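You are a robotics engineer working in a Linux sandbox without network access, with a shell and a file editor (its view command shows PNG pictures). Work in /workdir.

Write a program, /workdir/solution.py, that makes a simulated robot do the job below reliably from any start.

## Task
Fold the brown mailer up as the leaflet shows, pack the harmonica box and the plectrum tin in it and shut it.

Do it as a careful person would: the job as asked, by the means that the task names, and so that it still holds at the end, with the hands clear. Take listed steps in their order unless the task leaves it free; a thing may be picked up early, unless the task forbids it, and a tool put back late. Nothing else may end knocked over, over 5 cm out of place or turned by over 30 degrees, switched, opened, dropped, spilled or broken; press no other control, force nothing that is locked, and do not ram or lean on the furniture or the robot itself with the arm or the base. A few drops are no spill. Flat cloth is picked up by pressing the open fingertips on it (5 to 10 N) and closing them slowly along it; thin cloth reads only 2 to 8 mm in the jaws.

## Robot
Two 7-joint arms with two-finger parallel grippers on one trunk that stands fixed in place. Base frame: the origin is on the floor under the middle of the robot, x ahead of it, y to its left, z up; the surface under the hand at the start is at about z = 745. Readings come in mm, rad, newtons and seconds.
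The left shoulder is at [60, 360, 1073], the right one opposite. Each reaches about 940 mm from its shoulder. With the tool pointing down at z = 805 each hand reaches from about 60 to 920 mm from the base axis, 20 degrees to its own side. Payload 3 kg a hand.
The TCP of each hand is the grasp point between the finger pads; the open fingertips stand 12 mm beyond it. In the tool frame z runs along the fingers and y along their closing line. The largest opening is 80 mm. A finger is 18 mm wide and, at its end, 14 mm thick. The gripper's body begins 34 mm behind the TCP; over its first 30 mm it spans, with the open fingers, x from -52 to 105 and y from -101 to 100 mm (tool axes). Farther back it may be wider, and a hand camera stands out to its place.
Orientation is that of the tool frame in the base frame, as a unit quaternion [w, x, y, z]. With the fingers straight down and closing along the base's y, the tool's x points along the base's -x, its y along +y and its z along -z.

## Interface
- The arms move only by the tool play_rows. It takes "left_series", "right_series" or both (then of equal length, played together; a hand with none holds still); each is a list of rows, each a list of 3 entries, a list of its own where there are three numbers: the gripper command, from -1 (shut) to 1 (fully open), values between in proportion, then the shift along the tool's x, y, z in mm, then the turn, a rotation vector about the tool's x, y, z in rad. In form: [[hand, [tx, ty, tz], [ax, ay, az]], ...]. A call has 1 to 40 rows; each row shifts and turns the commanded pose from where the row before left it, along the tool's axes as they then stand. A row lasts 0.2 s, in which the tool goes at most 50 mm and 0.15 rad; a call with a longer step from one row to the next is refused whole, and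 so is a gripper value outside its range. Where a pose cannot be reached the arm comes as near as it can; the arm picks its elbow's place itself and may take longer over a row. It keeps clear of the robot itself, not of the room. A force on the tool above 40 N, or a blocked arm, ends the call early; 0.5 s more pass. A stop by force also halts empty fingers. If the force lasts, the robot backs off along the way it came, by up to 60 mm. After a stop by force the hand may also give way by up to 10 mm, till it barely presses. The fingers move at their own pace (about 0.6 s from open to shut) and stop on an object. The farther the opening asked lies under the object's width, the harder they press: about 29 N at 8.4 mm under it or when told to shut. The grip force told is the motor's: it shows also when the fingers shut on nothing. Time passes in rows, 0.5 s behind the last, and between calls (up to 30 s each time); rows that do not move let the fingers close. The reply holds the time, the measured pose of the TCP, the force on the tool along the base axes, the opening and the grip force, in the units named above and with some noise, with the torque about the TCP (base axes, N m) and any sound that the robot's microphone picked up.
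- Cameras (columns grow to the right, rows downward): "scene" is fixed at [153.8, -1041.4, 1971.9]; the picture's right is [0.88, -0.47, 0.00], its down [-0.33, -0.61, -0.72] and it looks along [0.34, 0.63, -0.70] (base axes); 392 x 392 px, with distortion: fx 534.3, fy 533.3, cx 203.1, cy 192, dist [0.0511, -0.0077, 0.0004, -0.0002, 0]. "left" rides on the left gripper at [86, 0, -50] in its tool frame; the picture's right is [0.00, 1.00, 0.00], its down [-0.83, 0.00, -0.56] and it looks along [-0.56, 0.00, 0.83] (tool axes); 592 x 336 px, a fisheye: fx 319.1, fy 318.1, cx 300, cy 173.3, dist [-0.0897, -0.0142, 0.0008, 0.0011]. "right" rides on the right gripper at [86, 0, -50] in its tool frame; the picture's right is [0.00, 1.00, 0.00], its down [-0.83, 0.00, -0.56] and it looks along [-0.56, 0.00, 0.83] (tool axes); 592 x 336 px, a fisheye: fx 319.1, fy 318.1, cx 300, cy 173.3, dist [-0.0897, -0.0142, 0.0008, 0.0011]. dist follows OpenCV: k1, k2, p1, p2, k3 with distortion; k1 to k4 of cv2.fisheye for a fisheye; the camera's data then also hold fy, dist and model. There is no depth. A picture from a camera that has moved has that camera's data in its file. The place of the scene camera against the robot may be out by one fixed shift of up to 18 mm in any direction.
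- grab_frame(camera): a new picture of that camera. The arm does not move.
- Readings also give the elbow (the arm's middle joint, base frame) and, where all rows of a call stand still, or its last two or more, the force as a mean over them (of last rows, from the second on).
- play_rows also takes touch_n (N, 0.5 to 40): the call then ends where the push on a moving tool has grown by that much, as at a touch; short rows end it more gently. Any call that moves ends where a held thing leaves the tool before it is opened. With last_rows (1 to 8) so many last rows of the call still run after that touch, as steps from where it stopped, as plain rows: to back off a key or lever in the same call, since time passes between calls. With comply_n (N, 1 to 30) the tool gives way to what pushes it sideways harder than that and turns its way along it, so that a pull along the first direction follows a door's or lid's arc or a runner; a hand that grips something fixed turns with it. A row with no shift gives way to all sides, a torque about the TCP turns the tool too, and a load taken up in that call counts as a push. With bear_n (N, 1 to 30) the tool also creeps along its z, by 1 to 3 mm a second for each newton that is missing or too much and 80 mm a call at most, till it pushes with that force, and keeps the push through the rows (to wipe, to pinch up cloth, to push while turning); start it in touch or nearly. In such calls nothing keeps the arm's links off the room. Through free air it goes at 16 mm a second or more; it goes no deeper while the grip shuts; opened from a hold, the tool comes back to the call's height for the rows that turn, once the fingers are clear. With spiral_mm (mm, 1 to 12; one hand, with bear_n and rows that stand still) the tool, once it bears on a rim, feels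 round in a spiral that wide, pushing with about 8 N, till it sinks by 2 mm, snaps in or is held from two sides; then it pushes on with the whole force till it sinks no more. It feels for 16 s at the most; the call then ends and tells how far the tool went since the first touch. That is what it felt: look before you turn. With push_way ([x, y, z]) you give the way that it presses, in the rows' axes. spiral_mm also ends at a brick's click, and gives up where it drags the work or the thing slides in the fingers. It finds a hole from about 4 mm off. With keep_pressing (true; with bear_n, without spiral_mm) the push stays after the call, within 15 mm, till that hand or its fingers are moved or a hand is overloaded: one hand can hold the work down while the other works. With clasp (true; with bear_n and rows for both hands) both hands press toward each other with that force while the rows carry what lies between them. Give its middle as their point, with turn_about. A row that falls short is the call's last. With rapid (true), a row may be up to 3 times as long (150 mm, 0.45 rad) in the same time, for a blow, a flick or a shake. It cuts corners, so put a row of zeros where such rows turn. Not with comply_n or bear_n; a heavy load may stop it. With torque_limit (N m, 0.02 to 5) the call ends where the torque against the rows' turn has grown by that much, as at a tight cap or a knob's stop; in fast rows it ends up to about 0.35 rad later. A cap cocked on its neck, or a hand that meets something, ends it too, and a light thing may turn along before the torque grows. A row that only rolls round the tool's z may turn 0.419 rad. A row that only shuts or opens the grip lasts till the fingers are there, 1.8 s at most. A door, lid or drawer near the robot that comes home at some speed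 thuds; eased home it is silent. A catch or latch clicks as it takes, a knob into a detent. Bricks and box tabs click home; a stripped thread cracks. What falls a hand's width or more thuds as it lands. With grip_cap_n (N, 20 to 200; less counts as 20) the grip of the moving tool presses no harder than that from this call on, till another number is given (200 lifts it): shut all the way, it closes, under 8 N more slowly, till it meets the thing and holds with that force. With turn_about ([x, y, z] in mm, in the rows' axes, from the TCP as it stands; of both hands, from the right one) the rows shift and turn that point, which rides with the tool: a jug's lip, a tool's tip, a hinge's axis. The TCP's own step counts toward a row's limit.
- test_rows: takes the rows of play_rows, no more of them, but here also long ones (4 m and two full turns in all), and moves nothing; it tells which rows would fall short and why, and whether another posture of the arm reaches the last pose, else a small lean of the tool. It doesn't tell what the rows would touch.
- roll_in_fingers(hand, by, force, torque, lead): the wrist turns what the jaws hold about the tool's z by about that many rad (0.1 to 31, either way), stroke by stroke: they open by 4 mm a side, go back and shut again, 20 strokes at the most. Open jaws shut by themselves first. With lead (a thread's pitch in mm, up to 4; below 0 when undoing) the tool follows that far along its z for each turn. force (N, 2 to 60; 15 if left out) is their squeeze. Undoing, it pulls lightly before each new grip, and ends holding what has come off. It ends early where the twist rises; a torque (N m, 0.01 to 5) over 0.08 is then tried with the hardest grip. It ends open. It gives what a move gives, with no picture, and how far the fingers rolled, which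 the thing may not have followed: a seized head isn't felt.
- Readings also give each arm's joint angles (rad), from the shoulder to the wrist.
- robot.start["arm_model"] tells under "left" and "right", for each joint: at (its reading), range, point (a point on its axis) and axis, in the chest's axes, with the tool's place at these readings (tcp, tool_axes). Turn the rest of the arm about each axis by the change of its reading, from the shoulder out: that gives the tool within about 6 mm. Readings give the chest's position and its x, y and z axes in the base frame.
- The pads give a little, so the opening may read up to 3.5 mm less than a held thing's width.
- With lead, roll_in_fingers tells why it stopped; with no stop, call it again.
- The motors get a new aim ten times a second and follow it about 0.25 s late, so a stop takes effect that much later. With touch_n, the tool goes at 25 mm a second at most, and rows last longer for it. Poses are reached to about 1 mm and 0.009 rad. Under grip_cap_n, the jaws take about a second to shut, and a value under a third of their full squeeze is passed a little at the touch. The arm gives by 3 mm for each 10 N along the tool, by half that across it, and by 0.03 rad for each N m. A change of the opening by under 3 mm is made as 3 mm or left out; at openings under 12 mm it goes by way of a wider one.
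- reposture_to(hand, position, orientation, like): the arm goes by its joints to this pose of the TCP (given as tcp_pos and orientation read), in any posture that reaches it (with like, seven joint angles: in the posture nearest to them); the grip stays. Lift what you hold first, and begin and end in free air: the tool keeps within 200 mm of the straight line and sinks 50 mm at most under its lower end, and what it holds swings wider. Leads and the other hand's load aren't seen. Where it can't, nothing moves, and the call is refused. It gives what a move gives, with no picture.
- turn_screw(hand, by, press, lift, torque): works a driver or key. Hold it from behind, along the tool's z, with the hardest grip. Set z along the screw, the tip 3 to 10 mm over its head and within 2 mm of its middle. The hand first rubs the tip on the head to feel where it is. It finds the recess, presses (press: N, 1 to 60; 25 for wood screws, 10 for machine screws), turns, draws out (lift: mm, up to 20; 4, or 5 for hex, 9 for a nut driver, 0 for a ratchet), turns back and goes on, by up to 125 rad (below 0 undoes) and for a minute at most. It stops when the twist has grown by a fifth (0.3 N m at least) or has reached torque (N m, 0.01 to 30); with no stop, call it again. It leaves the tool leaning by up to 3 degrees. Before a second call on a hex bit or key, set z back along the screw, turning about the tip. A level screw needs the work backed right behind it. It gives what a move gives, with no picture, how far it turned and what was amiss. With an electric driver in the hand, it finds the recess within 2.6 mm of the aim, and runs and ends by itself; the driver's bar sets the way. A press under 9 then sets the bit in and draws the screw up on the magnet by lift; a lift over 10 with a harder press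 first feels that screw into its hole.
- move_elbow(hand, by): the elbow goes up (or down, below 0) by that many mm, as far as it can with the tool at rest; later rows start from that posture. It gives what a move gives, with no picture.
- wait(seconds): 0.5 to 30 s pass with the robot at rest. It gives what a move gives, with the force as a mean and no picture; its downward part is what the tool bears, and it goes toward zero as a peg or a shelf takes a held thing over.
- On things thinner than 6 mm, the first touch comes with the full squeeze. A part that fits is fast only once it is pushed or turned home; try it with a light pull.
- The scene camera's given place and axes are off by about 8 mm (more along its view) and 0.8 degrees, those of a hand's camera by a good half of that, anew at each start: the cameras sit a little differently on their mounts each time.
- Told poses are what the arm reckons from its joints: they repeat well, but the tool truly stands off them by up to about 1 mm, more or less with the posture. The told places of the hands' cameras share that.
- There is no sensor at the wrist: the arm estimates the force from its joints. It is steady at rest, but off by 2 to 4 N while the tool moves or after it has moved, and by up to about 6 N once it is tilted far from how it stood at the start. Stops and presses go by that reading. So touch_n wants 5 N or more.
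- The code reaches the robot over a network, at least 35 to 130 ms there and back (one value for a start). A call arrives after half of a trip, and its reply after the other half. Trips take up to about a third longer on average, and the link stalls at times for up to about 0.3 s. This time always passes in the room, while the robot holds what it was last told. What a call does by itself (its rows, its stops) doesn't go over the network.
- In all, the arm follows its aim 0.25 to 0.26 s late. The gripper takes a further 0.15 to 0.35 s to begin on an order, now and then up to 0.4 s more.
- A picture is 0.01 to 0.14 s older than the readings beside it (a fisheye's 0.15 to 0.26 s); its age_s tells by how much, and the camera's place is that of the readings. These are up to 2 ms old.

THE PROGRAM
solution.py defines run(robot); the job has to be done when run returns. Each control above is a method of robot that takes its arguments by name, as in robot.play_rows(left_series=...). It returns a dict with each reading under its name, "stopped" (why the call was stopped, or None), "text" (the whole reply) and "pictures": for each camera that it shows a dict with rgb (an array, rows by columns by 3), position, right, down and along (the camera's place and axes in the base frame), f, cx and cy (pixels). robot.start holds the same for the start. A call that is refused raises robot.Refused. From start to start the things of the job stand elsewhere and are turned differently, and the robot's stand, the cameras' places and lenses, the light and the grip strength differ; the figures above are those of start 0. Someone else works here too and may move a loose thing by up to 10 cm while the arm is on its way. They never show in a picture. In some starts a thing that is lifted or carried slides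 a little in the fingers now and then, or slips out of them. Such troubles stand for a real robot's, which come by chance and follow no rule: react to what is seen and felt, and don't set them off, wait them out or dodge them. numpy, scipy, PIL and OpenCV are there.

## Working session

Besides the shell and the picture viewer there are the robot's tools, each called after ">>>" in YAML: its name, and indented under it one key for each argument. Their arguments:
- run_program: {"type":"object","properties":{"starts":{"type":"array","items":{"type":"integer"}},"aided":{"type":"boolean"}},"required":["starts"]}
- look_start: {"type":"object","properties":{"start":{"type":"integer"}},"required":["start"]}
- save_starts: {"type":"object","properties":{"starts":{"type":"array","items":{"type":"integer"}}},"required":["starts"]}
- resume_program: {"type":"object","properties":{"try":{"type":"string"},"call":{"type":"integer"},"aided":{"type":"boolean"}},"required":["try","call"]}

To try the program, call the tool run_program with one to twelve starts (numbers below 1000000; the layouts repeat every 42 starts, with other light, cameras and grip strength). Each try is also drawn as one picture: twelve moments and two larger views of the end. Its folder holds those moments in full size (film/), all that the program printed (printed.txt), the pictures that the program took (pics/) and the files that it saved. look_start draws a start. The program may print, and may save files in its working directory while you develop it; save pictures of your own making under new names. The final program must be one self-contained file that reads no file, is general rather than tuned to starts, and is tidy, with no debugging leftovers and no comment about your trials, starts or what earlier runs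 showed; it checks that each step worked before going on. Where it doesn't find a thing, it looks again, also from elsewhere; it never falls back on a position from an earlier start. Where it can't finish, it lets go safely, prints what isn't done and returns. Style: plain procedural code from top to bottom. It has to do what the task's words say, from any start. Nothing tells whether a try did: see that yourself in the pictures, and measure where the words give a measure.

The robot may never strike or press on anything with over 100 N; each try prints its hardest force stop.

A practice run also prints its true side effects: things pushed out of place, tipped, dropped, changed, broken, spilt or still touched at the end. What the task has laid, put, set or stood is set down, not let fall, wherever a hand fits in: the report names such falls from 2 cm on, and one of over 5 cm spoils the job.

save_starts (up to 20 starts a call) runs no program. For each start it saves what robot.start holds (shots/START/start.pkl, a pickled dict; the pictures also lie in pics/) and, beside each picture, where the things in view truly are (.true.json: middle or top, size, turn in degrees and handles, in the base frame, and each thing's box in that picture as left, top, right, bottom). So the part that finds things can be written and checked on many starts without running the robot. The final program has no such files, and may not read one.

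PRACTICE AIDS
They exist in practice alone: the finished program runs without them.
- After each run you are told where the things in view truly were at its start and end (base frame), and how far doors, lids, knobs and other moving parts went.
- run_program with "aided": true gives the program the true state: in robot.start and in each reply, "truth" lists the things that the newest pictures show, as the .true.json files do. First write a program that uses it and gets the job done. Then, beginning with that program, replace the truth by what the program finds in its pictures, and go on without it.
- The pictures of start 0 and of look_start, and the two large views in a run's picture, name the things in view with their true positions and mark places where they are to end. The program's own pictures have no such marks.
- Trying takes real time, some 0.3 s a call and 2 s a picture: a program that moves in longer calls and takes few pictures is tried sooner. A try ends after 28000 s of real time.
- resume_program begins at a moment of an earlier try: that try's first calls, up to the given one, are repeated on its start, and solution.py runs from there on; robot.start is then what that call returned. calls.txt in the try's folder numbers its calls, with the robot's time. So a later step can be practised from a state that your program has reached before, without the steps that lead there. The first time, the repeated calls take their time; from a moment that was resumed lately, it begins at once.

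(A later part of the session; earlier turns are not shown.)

>>> run_program:
  starts: [420,421,425,426,428,431,459,461,422,423,427,429]
  aided: true

```text
start 420: the program ran to its end; ended at 604 s after 259 calls; force stops 0; side effects: none; picture: runs/058_start420/film.png
truly, at the start (base frame, mm): brown mailer middle [597.0, 1.0, 746.0], turned -113.0 degrees; harmonica box middle [751.0, 208.0, 756.0], turned 95.0 degrees; brown mailer inside top [601.0, -1.0, 748.0], turned -113.0 degrees; plectrum tin middle [632.0, -303.0, 754.0], turned 176.0 degrees; brown mailer left front ear middle [559.0, 136.0, 746.0], turned to -0.0 degrees (shut 90.0, open 0.0); brown mailer left inner wall middle [670.0, 175.0, 746.0], turned to 0.0 degrees (shut 90.0, open 0.0); brown mailer left wall top middle [657.0, 144.0, 746.0], turned to 0.0 degrees (shut 90.0, open 0.0); brown mailer left outer wall middle [643.0, 112.0, 746.0], turned to -0.0 degrees (shut 90.0, open 0.0); brown mailer right inner wall middle [525.0, -174.0, 746.0], turned to 0.0 degrees (shut 90.0, open 0.0); brown mailer right wall top middle [538.0, -142.0, 746.0], turned to 0.0 degrees (shut 90.0, open 0.0); brown mailer right outer wall middle [551.0, -110.0, 746.0], turned to -0.0 degrees (shut 90.0, open 0.0); brown mailer left back ear middle [719.0, 69.0, 746.0], turned to 0.0 degrees (shut 90.0, open 0.0); brown mailer front wall middle [516.0, 34.0, 746.0], turned to 0.0 degrees (shut 90.0, open 0.0); brown mailer right back ear middle [635.0, -134.0, 746.0], turned to 0.0 degrees (shut 90.0, open 0.0); reel nut middle [540.0, -455.0, 752.0], turned -90.0 degrees; brown mailer right front ear middle [475.0, -68.0, 746.0], turned to -0.0 degrees (shut 90.0, open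 0.0)
truly, at the end (base frame, mm): brown mailer middle [518.0, 4.0, 746.0], turned -91.0 degrees; brown mailer right wall top middle [516.0, -82.0, 810.0], turned to 88.1 degrees (shut 90.0, open 0.0); brown mailer left wall top middle [520.0, 89.0, 809.0], turned to 94.0 degrees (shut 90.0, open 0.0); brown mailer right outer wall middle [516.0, -85.0, 778.0], turned to 89.6 degrees (shut 90.0, open 0.0); brown mailer right lid wing middle [517.0, -68.0, 787.0], turned to 103.3 degrees (shut 90.0, open 0.0); brown mailer left lid wing middle [520.0, 75.0, 787.0], turned to 103.3 degrees (shut 90.0, open 0.0); brown mailer left outer wall middle [520.0, 92.0, 778.0], turned to 89.6 degrees (shut 90.0, open 0.0); brown mailer left inner wall middle [520.0, 85.0, 778.0], turned to 85.4 degrees (shut 90.0, open 0.0); reel nut middle [540.0, -455.0, 752.0], turned -90.0 degrees; brown mailer lid middle [519.0, 4.0, 810.0], turned to 88.8 degrees (shut 90.0, open 0.0); brown mailer tuck flap middle [464.0, 5.0, 782.0], turned to 90.8 degrees (shut 90.0, open 0.0); reel table middle [615.0, -470.0, 752.0], turned -90.0 degrees; brown mailer front wall middle [461.0, 5.0, 778.0], turned to 89.3 degrees (shut 90.0, open 0.0); brown mailer back wall middle [574.0, 3.0, 778.0], turned to 91.0 degrees (shut 90.0, open 0.0); playback head middle [490.0, -535.0, 765.0], turned -90.0 degrees; roller cap middle [560.0, -550.0, 751.0], turned -90.0 degrees
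truly, parts that move: brown mailer left front ear turns from 90 (shut) to 0 (open) degrees: -0 at the start, -0 to 155.8 on the way, 89.5 at the end; brown mailer left inner wall turns from 90 (shut) to 0 (open) degrees: 0 at the start, -0.5 to 107.4 on the way, 85.4 at the end; brown mailer left wall top turns from 90 (shut) to 0 (open) degrees: 0 at the start, -0.7 to 99.5 on the way, 94 at the end; brown mailer left outer wall turns from 90 (shut) to 0 (open) degrees: -0 at the start, -3.2 to 90.4 on the way, 89.6 at the end; brown mailer right inner wall turns from 90 (shut) to 0 (open) degrees: 0 at the start, -0.1 to 118.5 on the way, 91.2 at the end; brown mailer right wall top turns from 90 (shut) to 0 (open) degrees: 0 at the start, -0.3 to 89.5 on the way, 88.1 at the end; brown mailer right outer wall turns from 90 (shut) to 0 (open) degrees: -0 at the start, -2.1 to 90.4 on the way, 89.6 at the end; brown mailer left back ear turns from 90 (shut) to 0 (open) degrees: 0 at the start, -0.8 to 170.7 on the way, 89.5 at the end

start 421: the program ran to its end; ended at 344 s after 150 calls; force stops 0; side effects: band mailer front is still touched; band mailer left back ear is still touched; picture: runs/058_start421/film.png
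truly, at the start (base frame, mm): brown mailer middle [513.0, 23.0, 746.0], turned -100.0 degrees; harmonica box middle [676.0, 212.0, 756.0], turned 70.0 degrees; brown mailer inside top [517.0, 22.0, 748.0], turned -100.0 degrees; plectrum tin middle [613.0, -250.0, 754.0], turned 87.0 degrees; brown mailer right inner wall middle [480.0, -163.0, 747.0], turned to -0.0 degrees (shut 90.0, open 0.0); brown mailer right wall top middle [486.0, -130.0, 746.0], turned to -0.0 degrees (shut 90.0, open 0.0); brown mailer right back ear middle [579.0, -101.0, 746.0], turned to 0.0 degrees (shut 90.0, open 0.0); brown mailer right lid wing middle [667.0, -107.0, 747.0], turned to 0.0 degrees (shut 90.0, open 0.0); brown mailer right outer wall middle [492.0, -95.0, 746.0], turned to -0.0 degrees (shut 90.0, open 0.0); brown mailer left inner wall middle [546.0, 209.0, 746.0], turned to 0.0 degrees (shut 90.0, open 0.0); brown mailer left wall top middle [540.0, 175.0, 746.0], turned to 0.0 degrees (shut 90.0, open 0.0); brown mailer left front ear middle [447.0, 146.0, 746.0], turned to -0.0 degrees (shut 90.0, open 0.0); brown mailer left outer wall middle [534.0, 141.0, 746.0], turned to -0.0 degrees (shut 90.0, open 0.0); reel table middle [515.0, -470.0, 752.0], turned -90.0 degrees; brown mailer right front ear middle [408.0, -70.0, 747.0], turned to -0.0 degrees (shut 90.0, open 0.0); brown mailer left back ear middle [618.0, 116.0, 746.0], turned to 0.0 degrees (shut 90.0, open 0.0)
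truly, at the end (base frame, mm): brown mailer middle [485.0, 0.0, 747.0], turned -89.0 degrees; harmonica box middle [676.0, 212.0, 756.0], turned 70.0 degrees; brown mailer inside top [489.0, 0.0, 748.0], turned -89.0 degrees; plectrum tin middle [647.0, -290.0, 754.0], turned 90.0 degrees; brown mailer left front ear middle [452.0, 90.0, 776.0], turned to 79.3 degrees (shut 90.0, open 0.0); brown mailer front wall middle [429.0, 0.0, 778.0], turned to 91.5 degrees (shut 90.0, open 0.0); brown mailer left outer wall middle [483.0, 120.0, 747.0], turned to 0.7 degrees (shut 90.0, open 0.0); brown mailer left back ear middle [516.0, 87.0, 778.0], turned to 86.7 degrees (shut 90.0, open 0.0); brown mailer left wall top middle [482.0, 155.0, 747.0], turned to -0.1 degrees (shut 90.0, open 0.0); brown mailer back wall middle [542.0, 1.0, 778.0], turned to 88.0 degrees (shut 90.0, open 0.0); brown mailer left inner wall middle [482.0, 190.0, 747.0], turned to 0.1 degrees (shut 90.0, open 0.0); brown mailer right lid wing middle [547.0, -98.0, 865.0], turned to 0.0 degrees (shut 90.0, open 0.0); brown mailer right wall top middle [487.0, -127.0, 800.0], turned to 42.0 degrees (shut 90.0, open 0.0); brown mailer left lid wing middle [544.0, 102.0, 865.0], turned to 0.0 degrees (shut 90.0, open 0.0); brown mailer right front ear middle [456.0, -86.0, 777.0], turned to 87.9 degrees (shut 90.0, open 0.0); brown mailer right inner wall middle [486.0, -97.0, 812.0], turned to 70.8 degrees (shut 90.0, open 0.0)
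truly, parts that move: brown mailer right inner wall turns from 90 (shut) to 0 (open) degrees: -0 at the start, -0.8 to 118.5 on the way, 70.8 at the end; brown mailer right wall top turns from 90 (shut) to 0 (open) degrees: -0 at the start, -1 to 78.8 on the way, 42 at the end; brown mailer right back ear turns from 90 (shut) to 0 (open) degrees: 0 at the start, -0.8 to 171 on the way, 89.4 at the end; brown mailer right lid wing turns from 90 (shut) to 0 (open) degrees: 0 at the start, 0 to 0 on the way, 0 at the end; brown mailer right outer wall turns from 90 (shut) to 0 (open) degrees: -0 at the start, -3.2 to 90.4 on the way, 89 at the end; brown mailer left inner wall turns from 90 (shut) to 0 (open) degrees: 0 at the start, 0 to 0.3 on the way, 0.1 at the end; brown mailer left wall top turns from 90 (shut) to 0 (open) degrees: 0 at the start, -0.1 to 0.3 on the way, -0.1 at the end; brown mailer left front ear turns from 90 (shut) to 0 (open) degrees: -0 at the start, -0 to 155 on the way, 79.3 at the end

start 425: the program ran to its end; ended at 574 s after 252 calls; force stops 1, the hardest at 40 N; side effects: none; picture: runs/058_start425/film.png
truly, at the start (base frame, mm): brown mailer middle [491.0, 12.0, 746.0], turned -121.0 degrees; harmonica box middle [675.0, 321.0, 756.0], turned 127.0 degrees; brown mailer inside top [495.0, 10.0, 748.0], turned -121.0 degrees; plectrum tin middle [749.0, -240.0, 754.0], turned -151.0 degrees; brown mailer right lid wing middle [589.0, -164.0, 746.0], turned to 0.0 degrees (shut 90.0, open 0.0); brown mailer tuck flap middle [711.0, -121.0, 746.0], turned to -0.0 degrees (shut 90.0, open 0.0); brown mailer lid middle [641.0, -78.0, 746.0], turned to -0.0 degrees (shut 90.0, open 0.0); brown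 mailer right back ear middle [508.0, -127.0, 746.0], turned to 0.0 degrees (shut 90.0, open 0.0); brown mailer back wall middle [567.0, -34.0, 746.0], turned to -0.0 degrees (shut 90.0, open 0.0); brown mailer left inner wall middle [590.0, 174.0, 746.0], turned to 0.0 degrees (shut 90.0, open 0.0); brown mailer left front ear middle [474.0, 151.0, 746.0], turned to -0.0 degrees (shut 90.0, open 0.0); brown mailer left wall top middle [572.0, 144.0, 746.0], turned to 0.0 degrees (shut 90.0, open 0.0); brown mailer left lid wing middle [693.0, 7.0, 746.0], turned to 0.0 degrees (shut 90.0, open 0.0); reel table middle [515.0, -370.0, 752.0], turned -90.0 degrees; empty reel middle [640.0, -402.0, 750.0], turned -90.0 degrees; brown mailer left outer wall middle [554.0, 115.0, 746.0], turned to -0.0 degrees (shut 90.0, open 0.0)
truly, at the end (base frame, mm): brown mailer right wall top middle [485.0, -31.0, 810.0], turned to 87.2 degrees (shut 90.0, open 0.0); brown mailer left wall top middle [499.0, 139.0, 809.0], turned to 94.0 degrees (shut 90.0, open 0.0); brown mailer right outer wall middle [485.0, -34.0, 778.0], turned to 89.6 degrees (shut 90.0, open 0.0); reel nut middle [440.0, -355.0, 752.0], turned -90.0 degrees; brown mailer right inner wall middle [486.0, -27.0, 779.0], turned to 92.1 degrees (shut 90.0, open 0.0); brown mailer right lid wing middle [487.0, -17.0, 786.0], turned to 103.3 degrees (shut 90.0, open 0.0); reel table middle [515.0, -370.0, 752.0], turned -90.0 degrees; brown mailer left outer wall middle [499.0, 142.0, 778.0], turned to 89.6 degrees (shut 90.0, open 0.0); brown mailer left lid wing middle [498.0, 125.0, 786.0], turned to 103.3 degrees (shut 90.0, open 0.0); brown mailer left inner wall middle [498.0, 135.0, 778.0], turned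 to 85.3 degrees (shut 90.0, open 0.0); brown mailer lid middle [493.0, 54.0, 808.0], turned to 90.4 degrees (shut 90.0, open 0.0); playback head middle [390.0, -435.0, 765.0], turned -90.0 degrees; brown mailer tuck flap middle [438.0, 58.0, 779.0], turned to 89.2 degrees (shut 90.0, open 0.0); brown mailer front wall middle [435.0, 58.0, 778.0], turned to 89.3 degrees (shut 90.0, open 0.0); roller cap middle [460.0, -450.0, 751.0], turned -90.0 degrees; guide roller middle [525.0, -450.0, 754.0], turned -90.0 degrees
truly, parts that move: brown mailer right lid wing turns from 90 (shut) to 0 (open) degrees: 0 at the start, 0 to 172 on the way, 103.3 at the end; brown mailer tuck flap turns from 90 (shut) to 0 (open) degrees: -0 at the start, -2.9 to 111 on the way, 89.2 at the end; brown mailer lid turns from 90 (shut) to 0 (open) degrees: -0 at the start, -105.3 to 90.4 on the way, 90.4 at the end; brown mailer right back ear turns from 90 (shut) to 0 (open) degrees: 0 at the start, -0.9 to 171.6 on the way, 89.5 at the end; brown mailer back wall turns from 90 (shut) to 0 (open) degrees: -0 at the start, -4.5 to 135 on the way, 91 at the end; brown mailer left inner wall turns from 90 (shut) to 0 (open) degrees: 0 at the start, 0 to 103 on the way, 85.3 at the end; brown mailer left front ear turns from 90 (shut) to 0 (open) degrees: -0 at the start, -0 to 153 on the way, 89.5 at the end; brown mailer left wall top turns from 90 (shut) to 0 (open) degrees: 0 at the start, -0.1 to 99.3 on the way, 94 at the end

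start 426: the program ran to its end; ended at 552 s after 238 calls; force stops 0; side effects: none; picture: runs/058_start426/film.png
truly, at the start (base frame, mm): brown mailer middle [577.0, -133.0, 746.0], turned -83.0 degrees; harmonica box middle [642.0, 267.0, 756.0], turned 16.0 degrees; brown mailer inside top [581.0, -133.0, 748.0], turned -83.0 degrees; plectrum tin middle [717.0, -341.0, 754.0], turned 65.0 degrees; brown mailer right inner wall middle [599.0, -321.0, 746.0], turned to 0.0 degrees (shut 90.0, open 0.0); brown mailer right wall top middle [595.0, -287.0, 746.0], turned to 0.0 degrees (shut 90.0, open 0.0); reel table middle [565.0, -470.0, 752.0], turned -90.0 degrees; brown mailer right outer wall middle [591.0, -253.0, 746.0], turned to -0.0 degrees (shut 90.0, open 0.0); brown mailer left inner wall middle [554.0, 54.0, 746.0], turned to 0.0 degrees (shut 90.0, open 0.0); reel nut middle [490.0, -455.0, 752.0], turned -90.0 degrees; brown mailer right front ear middle [504.0, -253.0, 746.0], turned to -0.0 degrees (shut 90.0, open 0.0); brown mailer left back ear middle [650.0, -14.0, 746.0], turned to 0.0 degrees (shut 90.0, open 0.0); brown mailer right back ear middle [676.0, -232.0, 746.0], turned to 0.0 degrees (shut 90.0, open 0.0); brown mailer left wall top middle [558.0, 20.0, 746.0], turned to 0.0 degrees (shut 90.0, open 0.0); brown mailer left lid wing middle [738.0, -13.0, 746.0], turned to 0.0 degrees (shut 90.0, open 0.0); empty reel middle [690.0, -502.0, 750.0], turned -90.0 degrees
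truly, at the end (base frame, mm): brown mailer right wall top middle [489.0, -83.0, 810.0], turned to 87.8 degrees (shut 90.0, open 0.0); brown mailer left wall top middle [490.0, 87.0, 809.0], turned to 93.7 degrees (shut 90.0, open 0.0); brown mailer right outer wall middle [489.0, -87.0, 778.0], turned to 89.6 degrees (shut 90.0, open 0.0); brown mailer right inner wall middle [489.0, -80.0, 779.0], turned to 91.5 degrees (shut 90.0, open 0.0); brown mailer right lid wing middle [490.0, -70.0, 786.0], turned to 103.3 degrees (shut 90.0, open 0.0); brown mailer left outer wall middle [491.0, 90.0, 778.0], turned to 89.6 degrees (shut 90.0, open 0.0); brown mailer left lid wing middle [491.0, 73.0, 786.0], turned to 103.3 degrees (shut 90.0, open 0.0); brown mailer left front ear middle [459.0, 87.0, 777.0], turned to 89.5 degrees (shut 90.0, open 0.0); brown mailer left inner wall middle [490.0, 83.0, 778.0], turned to 85.7 degrees (shut 90.0, open 0.0); reel nut middle [490.0, -455.0, 752.0], turned -90.0 degrees; brown mailer lid middle [490.0, 2.0, 808.0], turned to 90.3 degrees (shut 90.0, open 0.0); reel table middle [565.0, -470.0, 752.0], turned -90.0 degrees; brown mailer tuck flap middle [436.0, 2.0, 779.0], turned to 89.3 degrees (shut 90.0, open 0.0); brown mailer front wall middle [433.0, 2.0, 778.0], turned to 89.2 degrees (shut 90.0, open 0.0); brown mailer back wall middle [546.0, 1.0, 778.0], turned to 90.9 degrees (shut 90.0, open 0.0); playback head middle [440.0, -535.0, 765.0], turned -90.0 degrees
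truly, parts that move: brown mailer right inner wall turns from 90 (shut) to 0 (open) degrees: 0 at the start, -1.2 to 118.7 on the way, 91.5 at the end; brown mailer right wall top turns from 90 (shut) to 0 (open) degrees: 0 at the start, -1.4 to 89 on the way, 87.8 at the end; brown mailer right outer wall turns from 90 (shut) to 0 (open) degrees: -0 at the start, -2.8 to 90.4 on the way, 89.6 at the end; brown mailer left inner wall turns from 90 (shut) to 0 (open) degrees: 0 at the start, -0.6 to 110.2 on the way, 85.7 at the end; brown mailer right front ear turns from 90 (shut) to 0 (open) degrees: -0 at the start, -0 to 151.2 on the way, 89.5 at the end; brown mailer left back ear turns from 90 (shut) to 0 (open) degrees: 0 at the start, -0.8 to 171.7 on the way, 89.5 at the end; brown mailer right back ear turns from 90 (shut) to 0 (open) degrees: 0 at the start, -0.8 to 172 on the way, 89.5 at the end; brown mailer left wall top turns from 90 (shut) to 0 (open) degrees: 0 at the start, -0.8 to 99.4 on the way, 93.7 at the end

start 428: the program ran to its end; ended at 667 s after 286 calls; force stops 2, the hardest at 40 N; side effects: none; picture: runs/058_start428/film.png
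truly, at the start (base frame, mm): brown mailer middle [504.0, 62.0, 746.0], turned -71.0 degrees; harmonica box middle [646.0, 308.0, 756.0], turned -148.0 degrees; brown mailer inside top [508.0, 63.0, 748.0], turned -71.0 degrees; plectrum tin middle [567.0, -215.0, 754.0], turned 69.0 degrees; brown mailer right inner wall middle [565.0, -117.0, 746.0], turned to 0.0 degrees (shut 90.0, open 0.0); brown mailer right wall top middle [554.0, -85.0, 746.0], turned to 0.0 degrees (shut 90.0, open 0.0); brown mailer right outer wall middle [543.0, -52.0, 746.0], turned to -0.0 degrees (shut 90.0, open 0.0); brown mailer right front ear middle [457.0, -70.0, 746.0], turned to -0.0 degrees (shut 90.0, open 0.0); brown mailer right back ear middle [622.0, -15.0, 746.0], turned to 0.0 degrees (shut 90.0, open 0.0); brown mailer left inner wall middle [444.0, 241.0, 746.0], turned to 0.0 degrees (shut 90.0, open 0.0); brown mailer left back ear middle [552.0, 194.0, 746.0], turned to 0.0 degrees (shut 90.0, open 0.0); brown mailer left wall top middle [455.0, 209.0, 746.0], turned to 0.0 degrees (shut 90.0, open 0.0); brown mailer left lid wing middle [638.0, 213.0, 746.0], turned to 0.0 degrees (shut 90.0, open 0.0); brown mailer left outer wall middle [466.0, 176.0, 746.0], turned to -0.0 degrees (shut 90.0, open 0.0); brown mailer right lid wing middle [702.0, 22.0, 746.0], turned to 0.0 degrees (shut 90.0, open 0.0); reel nut middle [490.0, -405.0, 752.0], turned -90.0 degrees
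truly, at the end (base frame, mm): brown mailer middle [483.0, 4.0, 746.0], turned -93.0 degrees; brown mailer right wall top middle [478.0, -81.0, 810.0], turned to 88.1 degrees (shut 90.0, open 0.0); brown mailer left wall top middle [487.0, 89.0, 809.0], turned to 93.7 degrees (shut 90.0, open 0.0); brown mailer right outer wall middle [478.0, -84.0, 778.0], turned to 89.6 degrees (shut 90.0, open 0.0); reel nut middle [490.0, -405.0, 752.0], turned -90.0 degrees; brown mailer right inner wall middle [478.0, -77.0, 779.0], turned to 91.2 degrees (shut 90.0, open 0.0); brown mailer right lid wing middle [479.0, -68.0, 786.0], turned to 103.3 degrees (shut 90.0, open 0.0); brown mailer left lid wing middle [487.0, 76.0, 786.0], turned to 103.3 degrees (shut 90.0, open 0.0); brown mailer left outer wall middle [487.0, 92.0, 778.0], turned to 89.6 degrees (shut 90.0, open 0.0); brown mailer left front ear middle [455.0, 91.0, 777.0], turned to 89.5 degrees (shut 90.0, open 0.0); brown mailer left inner wall middle [487.0, 85.0, 778.0], turned to 85.7 degrees (shut 90.0, open 0.0); reel table middle [565.0, -420.0, 752.0], turned -90.0 degrees; brown mailer lid middle [483.0, 4.0, 809.0], turned to 89.5 degrees (shut 90.0, open 0.0); playback head middle [440.0, -485.0, 765.0], turned -90.0 degrees; brown mailer tuck flap middle [429.0, 7.0, 781.0], turned to 90.1 degrees (shut 90.0, open 0.0); brown mailer front wall middle [426.0, 7.0, 778.0], turned to 89.2 degrees (shut 90.0, open 0.0)
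truly, parts that move: brown mailer right inner wall turns from 90 (shut) to 0 (open) degrees: 0 at the start, -0.9 to 118.5 on the way, 91.2 at the end; brown mailer right wall top turns from 90 (shut) to 0 (open) degrees: 0 at the start, -1.1 to 89.4 on the way, 88.1 at the end; brown mailer right outer wall turns from 90 (shut) to 0 (open) degrees: -0 at the start, -3.3 to 90.4 on the way, 89.6 at the end; brown mailer right front ear turns from 90 (shut) to 0 (open) degrees: -0 at the start, -0 to 151.6 on the way, 89.5 at the end; brown mailer right back ear turns from 90 (shut) to 0 (open) degrees: 0 at the start, -0.7 to 170.2 on the way, 89.5 at the end; brown mailer left inner wall turns from 90 (shut) to 0 (open) degrees: 0 at the start, -0.5 to 107 on the way, 85.7 at the end; brown mailer left back ear turns from 90 (shut) to 0 (open) degrees: 0 at the start, -0.7 to 171.2 on the way, 89.5 at the end; brown mailer left wall top turns from 90 (shut) to 0 (open) degrees: 0 at the start, -0.7 to 99.2 on the way, 93.7 at the end

start 431: the program ran to its end; ended at 631 s after 264 calls; force stops 0; side effects: none; picture: runs/058_start431/film.png
truly, at the start (base frame, mm): brown mailer middle [596.0, 87.0, 746.0], turned 131.0 degrees; harmonica box middle [713.0, 281.0, 756.0], turned -70.0 degrees; brown mailer inside top [593.0, 85.0, 748.0], turned 131.0 degrees; plectrum tin middle [701.0, -198.0, 754.0], turned 138.0 degrees; screw middle [390.0, -595.0, 759.0], turned -90.0 degrees; screw middle [390.0, -555.0, 759.0], turned -90.0 degrees; record head middle [390.0, -515.0, 765.0], turned -90.0 degrees; head cover middle [455.0, -710.0, 762.0], turned -90.0 degrees; head holder middle [390.0, -515.0, 752.0], turned -90.0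 degrees; erase head middle [390.0, -475.0, 765.0], turned -90.0 degrees; cross screwdriver middle [388.0, -760.0, 760.0], turned -90.0 degrees; brown mailer right inner wall middle [472.0, 230.0, 746.0], turned to 0.0 degrees (shut 90.0, open 0.0); brown mailer right front ear middle [589.0, 227.0, 746.0], turned to -0.0 degrees (shut 90.0, open 0.0); brown mailer right wall top middle [494.0, 204.0, 746.0], turned to 0.0 degrees (shut 90.0, open 0.0); playback head middle [390.0, -435.0, 765.0], turned -90.0 degrees; brown mailer right outer wall middle [517.0, 178.0, 746.0], turned to -0.0 degrees (shut 90.0, open 0.0)
truly, at the end (base frame, mm): brown mailer middle [480.0, 52.0, 746.0], turned -92.0 degrees; brown mailer right wall top middle [476.0, -33.0, 810.0], turned to 87.4 degrees (shut 90.0, open 0.0); brown mailer left wall top middle [483.0, 137.0, 809.0], turned to 93.8 degrees (shut 90.0, open 0.0); brown mailer right outer wall middle [476.0, -36.0, 778.0], turned to 89.6 degrees (shut 90.0, open 0.0); reel nut middle [440.0, -355.0, 752.0], turned -90.0 degrees; brown mailer right inner wall middle [477.0, -29.0, 779.0], turned to 91.9 degrees (shut 90.0, open 0.0); brown mailer right lid wing middle [477.0, -19.0, 786.0], turned to 103.3 degrees (shut 90.0, open 0.0); reel table middle [515.0, -370.0, 752.0], turned -90.0 degrees; brown mailer left lid wing middle [483.0, 124.0, 787.0], turned to 103.3 degrees (shut 90.0, open 0.0); brown mailer left outer wall middle [483.0, 141.0, 778.0], turned to 89.6 degrees (shut 90.0, open 0.0); brown mailer left inner wall middle [483.0, 134.0, 778.0], turned to 85.5 degrees (shut 90.0, open 0.0); brown mailer lid middle [480.0, 52.0, 809.0], turned to 89.3 degrees (shut 90.0, open 0.0); playback head middle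 [390.0, -435.0, 765.0], turned -90.0 degrees; brown mailer tuck flap middle [426.0, 54.0, 781.0], turned to 90.3 degrees (shut 90.0, open 0.0); brown mailer front wall middle [423.0, 54.0, 778.0], turned to 89.2 degrees (shut 90.0, open 0.0); roller cap middle [460.0, -450.0, 751.0], turned -90.0 degrees
truly, parts that move: brown mailer right inner wall turns from 90 (shut) to 0 (open) degrees: 0 at the start, -0.8 to 118.9 on the way, 91.9 at the end; brown mailer right front ear turns from 90 (shut) to 0 (open) degrees: -0 at the start, -0 to 154.5 on the way, 89.5 at the end; brown mailer right wall top turns from 90 (shut) to 0 (open) degrees: 0 at the start, -1 to 88.6 on the way, 87.4 at the end; brown mailer right outer wall turns from 90 (shut) to 0 (open) degrees: -0 at the start, -3 to 90.4 on the way, 89.6 at the end; brown mailer right back ear turns from 90 (shut) to 0 (open) degrees: 0 at the start, -0.7 to 170.8 on the way, 89.5 at the end; brown mailer tuck flap turns from 90 (shut) to 0 (open) degrees: -0 at the start, -3.4 to 107.5 on the way, 90.3 at the end; brown mailer left lid wing turns from 90 (shut) to 0 (open) degrees: 0 at the start, 0 to 172 on the way, 103.3 at the end; brown mailer right lid wing turns from 90 (shut) to 0 (open) degrees: 0 at the start, 0 to 172 on the way, 103.3 at the end

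start 459: the program ran to its end; ended at 382 s after 168 calls; force stops 0; side effects: band mailer front is still touched; band mailer left back ear is still touched; picture: runs/058_start459/film.png
truly, at the start (base frame, mm): brown mailer middle [442.0, -113.0, 746.0], turned -89.0 degrees; harmonica box middle [641.0, 246.0, 756.0], turned 41.0 degrees; brown mailer inside top [446.0, -113.0, 748.0], turned -89.0 degrees; plectrum tin middle [765.0, -233.0, 754.0], turned 1.0 degrees; brown mailer left inner wall middle [438.0, 76.0, 746.0], turned to 0.0 degrees (shut 90.0, open 0.0); brown mailer right inner wall middle [445.0, -302.0, 746.0], turned to 0.0 degrees (shut 90.0, open 0.0); brown mailer right wall top middle [445.0, -268.0, 746.0], turned to 0.0 degrees (shut 90.0, open 0.0); brown mailer left wall top middle [439.0, 42.0, 746.0], turned to 0.0 degrees (shut 90.0, open 0.0); brown mailer right outer wall middle [444.0, -233.0, 746.0], turned to -0.0 degrees (shut 90.0, open 0.0); brown mailer right back ear middle [530.0, -221.0, 746.0], turned to 0.0 degrees (shut 90.0, open 0.0); brown mailer left back ear middle [526.0, -1.0, 746.0], turned to 0.0 degrees (shut 90.0, open 0.0); brown mailer left outer wall middle [439.0, 7.0, 746.0], turned to -0.0 degrees (shut 90.0, open 0.0); brown mailer right front ear middle [357.0, -224.0, 746.0], turned to -0.0 degrees (shut 90.0, open 0.0); brown mailer right lid wing middle [618.0, -210.0, 746.0], turned to 0.0 degrees (shut 90.0, open 0.0); brown mailer left lid wing middle [614.0, -9.0, 746.0], turned to 0.0 degrees (shut 90.0, open 0.0); reel table middle [465.0, -470.0, 752.0], turned -90.0 degrees
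truly, at the end (base frame, mm): brown mailer middle [463.0, -72.0, 747.0], turned -91.0 degrees; harmonica box middle [624.0, 244.0, 756.0], turned -90.0 degrees; brown mailer inside top [467.0, -72.0, 748.0], turned -91.0 degrees; plectrum tin middle [632.0, -353.0, 754.0], turned 88.0 degrees; brown mailer left front ear middle [434.0, 19.0, 776.0], turned to 79.4 degrees (shut 90.0, open 0.0); brown mailer front wall middle [407.0, -70.0, 778.0], turned to 91.5 degrees (shut 90.0, open 0.0); brown mailer left outer wall middle [465.0, 48.0, 747.0], turned to 0.6 degrees (shut 90.0, open 0.0); brown mailer left back ear middle [498.0, 13.0, 778.0], turned to 88.9 degrees (shut 90.0, open 0.0); brown mailer left wall top middle [466.0, 83.0, 747.0], turned to -0.1 degrees (shut 90.0, open 0.0); brown mailer back wall middle [521.0, -73.0, 779.0], turned to 87.1 degrees (shut 90.0, open 0.0); brown mailer left inner wall middle [467.0, 117.0, 747.0], turned to 0.1 degrees (shut 90.0, open 0.0); brown mailer right lid wing middle [522.0, -173.0, 866.0], turned to 0.0 degrees (shut 90.0, open 0.0); brown mailer right wall top middle [460.0, -199.0, 800.0], turned to 40.2 degrees (shut 90.0, open 0.0); brown mailer left lid wing middle [527.0, 28.0, 865.0], turned to 0.0 degrees (shut 90.0, open 0.0); brown mailer right front ear middle [430.0, -157.0, 777.0], turned to 87.8 degrees (shut 90.0, open 0.0); brown mailer right inner wall middle [461.0, -169.0, 813.0], turned to 71.3 degrees (shut 90.0, open 0.0)
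truly, parts that move: brown mailer left inner wall turns from 90 (shut) to 0 (open) degrees: 0 at the start, 0 to 1.9 on the way, 0.1 at the end; brown mailer right inner wall turns from 90 (shut) to 0 (open) degrees: 0 at the start, -0.3 to 119.1 on the way, 71.3 at the end; brown mailer right wall top turns from 90 (shut) to 0 (open) degrees: 0 at the start, -0.5 to 72 on the way, 40.2 at the end; brown mailer left wall top turns from 90 (shut) to 0 (open) degrees: 0 at the start, -0.1 to 1.2 on the way, -0.1 at the end; brown mailer right outer wall turns from 90 (shut) to 0 (open) degrees: -0 at the start, -2.2 to 90.4 on the way, 88.9 at the end; brown mailer right back ear turns from 90 (shut) to 0 (open) degrees: 0 at the start, -0.8 to 169.6 on the way, 89.4 at the end; brown mailer left back ear turns from 90 (shut) to 0 (open) degrees: 0 at the start, -0.8 to 169.5 on the way, 88.9 at the end; brown mailer left outer wall turns from 90 (shut) to 0 (open) degrees: -0 at the start, -3 to 14.5 on the way, 0.6 at the end

start 461: the program ran to its end; ended at 357 s after 151 calls; force stops 0; side effects: band mailer front is still touched; band mailer left back ear is still touched; picture: runs/058_start461/film.png
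truly, at the start (base frame, mm): brown mailer middle [454.0, -134.0, 746.0], turned -98.0 degrees; harmonica box middle [606.0, 133.0, 756.0], turned 47.0 degrees; brown mailer inside top [458.0, -134.0, 748.0], turned -98.0 degrees; plectrum tin middle [629.0, -355.0, 754.0], turned 94.0 degrees; brown mailer left inner wall middle [481.0, 54.0, 746.0], turned to 0.0 degrees (shut 90.0, open 0.0); brown mailer left wall top middle [476.0, 20.0, 746.0], turned to 0.0 degrees (shut 90.0, open 0.0); brown mailer left outer wall middle [471.0, -15.0, 746.0], turned to -0.0 degrees (shut 90.0, open 0.0); brown mailer right inner wall middle [428.0, -321.0, 746.0], turned to 0.0 degrees (shut 90.0, open 0.0); brown mailer left back ear middle [555.0, -37.0, 746.0], turned to 0.0 degrees (shut 90.0, open 0.0); brown mailer left front ear middle [384.0, -13.0, 746.0], turned to -0.0 degrees (shut 90.0, open 0.0); brown mailer right wall top middle [433.0, -287.0, 746.0], turned to 0.0 degrees (shut 90.0, open 0.0); brown mailer right outer wall middle [437.0, -252.0, 746.0], turned to -0.0 degrees (shut 90.0, open 0.0); brown mailer right back ear middle [525.0, -255.0, 746.0], turned to 0.0 degrees (shut 90.0, open 0.0); brown mailer right front ear middle [353.0, -230.0, 746.0], turned to -0.0 degrees (shut 90.0, open 0.0); brown mailer left lid wing middle [641.0, -59.0, 746.0], turned to 0.0 degrees (shut 90.0, open 0.0); reel nut middle [390.0, -505.0, 752.0], turned -90.0 degrees
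truly, at the end (base frame, mm): brown mailer middle [459.0, -30.0, 747.0], turned -88.0 degrees; harmonica box middle [624.0, 190.0, 756.0], turned -90.0 degrees; brown mailer inside top [463.0, -30.0, 748.0], turned -88.0 degrees; plectrum tin middle [629.0, -355.0, 754.0], turned 94.0 degrees; brown mailer left front ear middle [426.0, 58.0, 776.0], turned to 79.5 degrees (shut 90.0, open 0.0); brown mailer front wall middle [404.0, -32.0, 778.0], turned to 91.4 degrees (shut 90.0, open 0.0); brown mailer left outer wall middle [456.0, 89.0, 747.0], turned to 0.6 degrees (shut 90.0, open 0.0); brown mailer left back ear middle [491.0, 56.0, 779.0], turned to 89.1 degrees (shut 90.0, open 0.0); brown mailer left wall top middle [455.0, 124.0, 747.0], turned to -0.1 degrees (shut 90.0, open 0.0); brown mailer back wall middle [519.0, -29.0, 778.0], turned to 84.5 degrees (shut 90.0, open 0.0); brown mailer left inner wall middle [454.0, 159.0, 748.0], turned to 0.1 degrees (shut 90.0, open 0.0); brown mailer right wall top middle [463.0, -158.0, 800.0], turned to 41.4 degrees (shut 90.0, open 0.0); brown mailer right lid wing middle [530.0, -129.0, 864.0], turned to 0.0 degrees (shut 90.0, open 0.0); brown mailer left lid wing middle [524.0, 72.0, 864.0], turned to 0.0 degrees (shut 90.0, open 0.0); brown mailer right inner wall middle [462.0, -128.0, 811.0], turned to 70.9 degrees (shut 90.0, open 0.0); brown mailer right front ear middle [431.0, -117.0, 776.0], turned to 87.8 degrees (shut 90.0, open 0.0)
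truly, parts that move: brown mailer left inner wall turns from 90 (shut) to 0 (open) degrees: 0 at the start, 0 to 0.5 on the way, 0.1 at the end; brown mailer left wall top turns from 90 (shut) to 0 (open) degrees: 0 at the start, -0.1 to 0.2 on the way, -0.1 at the end; brown mailer left outer wall turns from 90 (shut) to 0 (open) degrees: -0 at the start, -0.8 to 14.5 on the way, 0.6 at the end; brown mailer right inner wall turns from 90 (shut) to 0 (open) degrees: 0 at the start, -0.6 to 118.9 on the way, 70.9 at the end; brown mailer left back ear turns from 90 (shut) to 0 (open) degrees: 0 at the start, -0.8 to 170.2 on the way, 89.1 at the end; brown mailer left front ear turns from 90 (shut) to 0 (open) degrees: -0 at the start, -0 to 154.5 on the way, 79.5 at the end; brown mailer right wall top turns from 90 (shut) to 0 (open) degrees: 0 at the start, -0.8 to 74 on the way, 41.4 at the end; brown mailer right outer wall turns from 90 (shut) to 0 (open) degrees: -0 at the start, -2.6 to 90.4 on the way, 88.9 at the end

start 422: the program ran to its end; ended at 635 s after 277 calls; force stops 0; side effects: none; picture: runs/058_start422/film.png
truly, at the start (base frame, mm): brown mailer middle [567.0, -18.0, 746.0], turned -81.0 degrees; harmonica box middle [798.0, 248.0, 756.0], turned 63.0 degrees; brown mailer inside top [571.0, -17.0, 748.0], turned -81.0 degrees; plectrum tin middle [887.0, -199.0, 754.0], turned 26.0 degrees; brown mailer left inner wall middle [538.0, 169.0, 746.0], turned to 0.0 degrees (shut 90.0, open 0.0); brown mailer left wall top middle [543.0, 135.0, 746.0], turned to 0.0 degrees (shut 90.0, open 0.0); brown mailer left outer wall middle [549.0, 101.0, 746.0], turned to -0.0 degrees (shut 90.0, open 0.0);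 brown mailer left front ear middle [465.0, 78.0, 746.0], turned to -0.0 degrees (shut 90.0, open 0.0); brown mailer left back ear middle [636.0, 104.0, 746.0], turned to 0.0 degrees (shut 90.0, open 0.0); brown mailer right front ear middle [498.0, -140.0, 746.0], turned to -0.0 degrees (shut 90.0, open 0.0); brown mailer right wall top middle [591.0, -171.0, 746.0], turned to 0.0 degrees (shut 90.0, open 0.0); brown mailer right inner wall middle [596.0, -205.0, 746.0], turned to 0.0 degrees (shut 90.0, open 0.0); brown mailer right outer wall middle [585.0, -136.0, 746.0], turned to -0.0 degrees (shut 90.0, open 0.0); brown mailer front wall middle [480.0, -31.0, 746.0], turned to 0.0 degrees (shut 90.0, open 0.0); brown mailer back wall middle [654.0, -4.0, 746.0], turned to -0.0 degrees (shut 90.0, open 0.0); brown mailer left lid wing middle [725.0, 108.0, 746.0], turned to 0.0 degrees (shut 90.0, open 0.0)
truly, at the end (base frame, mm): brown mailer right wall top middle [515.0, -79.0, 810.0], turned to 88.2 degrees (shut 90.0, open 0.0); brown mailer left wall top middle [520.0, 91.0, 809.0], turned to 93.8 degrees (shut 90.0, open 0.0); brown mailer right outer wall middle [515.0, -83.0, 778.0], turned to 89.6 degrees (shut 90.0, open 0.0); reel nut middle [540.0, -405.0, 752.0], turned -90.0 degrees; brown mailer right inner wall middle [515.0, -76.0, 779.0], turned to 91.2 degrees (shut 90.0, open 0.0); brown mailer right lid wing middle [516.0, -66.0, 786.0], turned to 103.3 degrees (shut 90.0, open 0.0); brown mailer left outer wall middle [520.0, 94.0, 778.0], turned to 89.6 degrees (shut 90.0, open 0.0); brown mailer left lid wing middle [520.0, 77.0, 786.0], turned to 103.3 degrees (shut 90.0, open 0.0); brown mailer left inner wall middle [519.0, 87.0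, 778.0], turned to 85.6 degrees (shut 90.0, open 0.0); reel table middle [615.0, -420.0, 752.0], turned -90.0 degrees; brown mailer lid middle [518.0, 6.0, 809.0], turned to 90.0 degrees (shut 90.0, open 0.0); playback head middle [490.0, -485.0, 765.0], turned -90.0 degrees; brown mailer tuck flap middle [463.0, 7.0, 780.0], turned to 89.6 degrees (shut 90.0, open 0.0); brown mailer front wall middle [460.0, 7.0, 778.0], turned to 89.2 degrees (shut 90.0, open 0.0); brown mailer back wall middle [573.0, 4.0, 778.0], turned to 91.0 degrees (shut 90.0, open 0.0); roller cap middle [560.0, -500.0, 751.0], turned -90.0 degrees
truly, parts that move: brown mailer left inner wall turns from 90 (shut) to 0 (open) degrees: 0 at the start, -0.4 to 110.4 on the way, 85.6 at the end; brown mailer left wall top turns from 90 (shut) to 0 (open) degrees: 0 at the start, -0.6 to 99.3 on the way, 93.8 at the end; brown mailer left outer wall turns from 90 (shut) to 0 (open) degrees: -0 at the start, -2.5 to 90.4 on the way, 89.6 at the end; brown mailer left front ear turns from 90 (shut) to 0 (open) degrees: -0 at the start, -0 to 156 on the way, 89.5 at the end; brown mailer left back ear turns from 90 (shut) to 0 (open) degrees: 0 at the start, -0.8 to 170.4 on the way, 89.5 at the end; brown mailer right front ear turns from 90 (shut) to 0 (open) degrees: -0 at the start, -0 to 152.4 on the way, 89.5 at the end; brown mailer right wall top turns from 90 (shut) to 0 (open) degrees: 0 at the start, -0.5 to 89.6 on the way, 88.2 at the end; brown mailer right inner wall turns from 90 (shut) to 0 (open) degrees: 0 at the start, -0.5 to 118.8 on the way, 91.2 at the end

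start 423: the program ran to its end; ended at 194 s after 94 calls; force stops 1, the hardest at 43 N; side effects: band mailer front is still touched; picture: runs/058_start423/film.png
truly, at the start (base frame, mm): brown mailer middle [449.0, 72.0, 746.0], turned -65.0 degrees; harmonica box middle [575.0, 368.0, 756.0], turned -69.0 degrees; brown mailer inside top [453.0, 74.0, 748.0], turned -65.0 degrees; plectrum tin middle [693.0, -99.0, 754.0], turned -31.0 degrees; brown mailer left lid wing middle [564.0, 238.0, 746.0], turned to 0.0 degrees (shut 90.0, open 0.0); brown mailer left back ear middle [481.0, 209.0, 746.0], turned to 0.0 degrees (shut 90.0, open 0.0); brown mailer left inner wall middle [368.0, 243.0, 746.0], turned to 0.0 degrees (shut 90.0, open 0.0); brown mailer left wall top middle [383.0, 212.0, 746.0], turned to 0.0 degrees (shut 90.0, open 0.0); brown mailer left outer wall middle [398.0, 181.0, 746.0], turned to -0.0 degrees (shut 90.0, open 0.0); brown mailer lid middle [607.0, 147.0, 746.0], turned to -0.0 degrees (shut 90.0, open 0.0); brown mailer right inner wall middle [530.0, -99.0, 746.0], turned to 0.0 degrees (shut 90.0, open 0.0); brown mailer back wall middle [529.0, 110.0, 746.0], turned to -0.0 degrees (shut 90.0, open 0.0); brown mailer tuck flap middle [682.0, 182.0, 746.0], turned to -0.0 degrees (shut 90.0, open 0.0); brown mailer right wall top middle [515.0, -68.0, 746.0], turned to 0.0 degrees (shut 90.0, open 0.0); brown mailer right outer wall middle [500.0, -36.0, 746.0], turned to -0.0 degrees (shut 90.0, open 0.0); brown mailer left front ear middle [324.0, 135.0, 746.0], turned to -0.0 degrees (shut 90.0, open 0.0)
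truly, at the end (base frame, mm): brown mailer middle [563.0, -85.0, 978.0], turned -91.0 degrees; harmonica box middle [624.0, 366.0, 756.0], turned -90.0 degrees; brown mailer inside top [566.0, -85.0, 975.0], turned -91.0 degrees; plectrum tin middle [638.0, -300.0, 754.0], turned 158.0 degrees; brown mailer front wall middle [549.0, -85.0, 1058.0], turned to 44.9 degrees (shut 90.0, open 0.0); brown mailer right front ear middle [547.0, -195.0, 1057.0], turned to 0.0 degrees (shut 90.0, open 0.0); brown mailer right outer wall middle [561.0, -205.0, 977.0], turned to -0.6 degrees (shut 90.0, open 0.0); brown mailer left front ear middle [550.0, 25.0, 1058.0], turned to 0.1 degrees (shut 90.0, open 0.0); brown mailer right wall top middle [561.0, -240.0, 977.0], turned to 0.0 degrees (shut 90.0, open 0.0); brown mailer right inner wall middle [560.0, -274.0, 977.0], turned to 0.0 degrees (shut 90.0, open 0.0); brown mailer left outer wall middle [561.0, 35.0, 977.0], turned to -8.5 degrees (shut 90.0, open 0.0); brown mailer back wall middle [612.0, -85.0, 907.0], turned to 25.3 degrees (shut 90.0, open 0.0); brown mailer right back ear middle [610.0, -195.0, 908.0], turned to -0.0 degrees (shut 90.0, open 0.0); brown mailer left wall top middle [557.0, 69.0, 975.0], turned to 4.9 degrees (shut 90.0, open 0.0); brown mailer left back ear middle [613.0, 25.0, 909.0], turned to 0.7 degrees (shut 90.0, open 0.0); brown mailer left inner wall middle [559.0, 103.0, 975.0], turned to 6.8 degrees (shut 90.0, open 0.0)
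truly, parts that move: brown mailer left lid wing turns from 90 (shut) to 0 (open) degrees: 0 at the start, 0 to 0 on the way, 0 at the end; brown mailer left back ear turns from 90 (shut) to 0 (open) degrees: 0 at the start, 0 to 0.7 on the way, 0.7 at the end; brown mailer left inner wall turns from 90 (shut) to 0 (open) degrees: 0 at the start, 0 to 11.1 on the way, 6.8 at the end; brown mailer left wall top turns from 90 (shut) to 0 (open) degrees: 0 at the start, -0.1 to 8.5 on the way, 4.9 at the end; brown mailer left outer wall turns from 90 (shut) to 0 (open) degrees: -0 at the start, -9.3 to 0.1 on the way, -8.5 at the end; brown mailer lid turns from 90 (shut) to 0 (open) degrees: -0 at the start, -3.2 to 6.8 on the way, 0.2 at the end; brown mailer right inner wall turns from 90 (shut) to 0 (open) degrees: 0 at the start, 0 to 0 on the way, 0 at the end; brown mailer back wall turns from 90 (shut) to 0 (open) degrees: -0 at the start, -4.4 to 26.9 on the way, 25.3 at the end

start 427: the program ran to its end; ended at 645 s after 291 calls; force stops 0; side effects: none; picture: runs/058_start427/film.png
truly, at the start (base frame, mm): brown mailer middle [567.0, 53.0, 746.0], turned -96.0 degrees; harmonica box middle [701.0, 358.0, 756.0], turned -2.0 degrees; brown mailer inside top [571.0, 53.0, 748.0], turned -96.0 degrees; plectrum tin middle [694.0, -192.0, 754.0], turned -58.0 degrees; brown mailer right inner wall middle [549.0, -135.0, 746.0], turned to 0.0 degrees (shut 90.0, open 0.0); brown mailer right wall top middle [552.0, -101.0, 746.0], turned to 0.0 degrees (shut 90.0, open 0.0); brown mailer left inner wall middle [586.0, 242.0, 746.0], turned to 0.0 degrees (shut 90.0, open 0.0); brown mailer right outer wall middle [556.0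, -66.0, 746.0], turned to -0.0 degrees (shut 90.0, open 0.0); brown mailer left wall top middle [582.0, 207.0, 746.0], turned to 0.0 degrees (shut 90.0, open 0.0); brown mailer right back ear middle [643.0, -64.0, 746.0], turned to 0.0 degrees (shut 90.0, open 0.0); brown mailer left outer wall middle [579.0, 173.0, 746.0], turned to -0.0 degrees (shut 90.0, open 0.0); brown mailer left back ear middle [664.0, 154.0, 746.0], turned to 0.0 degrees (shut 90.0, open 0.0); brown mailer right front ear middle [470.0, -48.0, 746.0], turned to -0.0 degrees (shut 90.0, open 0.0); brown mailer right lid wing middle [732.0, -63.0, 746.0], turned to 0.0 degrees (shut 90.0, open 0.0); brown mailer left front ear middle [492.0, 171.0, 746.0], turned to -0.0 degrees (shut 90.0, open 0.0); reel table middle [565.0, -370.0, 752.0], turned -90.0 degrees
truly, at the end (base frame, mm): brown mailer right wall top middle [487.0, -31.0, 810.0], turned to 87.6 degrees (shut 90.0, open 0.0); brown mailer left wall top middle [491.0, 139.0, 809.0], turned to 93.9 degrees (shut 90.0, open 0.0); brown mailer right outer wall middle [487.0, -35.0, 778.0], turned to 89.6 degrees (shut 90.0, open 0.0); reel nut middle [490.0, -355.0, 752.0], turned -90.0 degrees; brown mailer right inner wall middle [488.0, -27.0, 779.0], turned to 91.8 degrees (shut 90.0, open 0.0); brown mailer right lid wing middle [489.0, -18.0, 786.0], turned to 103.3 degrees (shut 90.0, open 0.0); brown mailer left outer wall middle [492.0, 142.0, 778.0], turned to 89.6 degrees (shut 90.0, open 0.0); brown mailer left lid wing middle [492.0, 125.0, 786.0], turned to 103.3 degrees (shut 90.0, open 0.0); brown mailer left inner wall middle [491.0, 135.0, 778.0], turned to 85.5 degrees (shut 90.0, open 0.0); reel table middle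 [565.0, -370.0, 752.0], turned -90.0 degrees; brown mailer lid middle [491.0, 54.0, 809.0], turned to 90.3 degrees (shut 90.0, open 0.0); playback head middle [440.0, -435.0, 765.0], turned -90.0 degrees; brown mailer tuck flap middle [436.0, 55.0, 780.0], turned to 89.3 degrees (shut 90.0, open 0.0); brown mailer front wall middle [433.0, 55.0, 778.0], turned to 90.0 degrees (shut 90.0, open 0.0); roller cap middle [510.0, -450.0, 751.0], turned -90.0 degrees; brown mailer back wall middle [546.0, 53.0, 778.0], turned to 90.3 degrees (shut 90.0, open 0.0)
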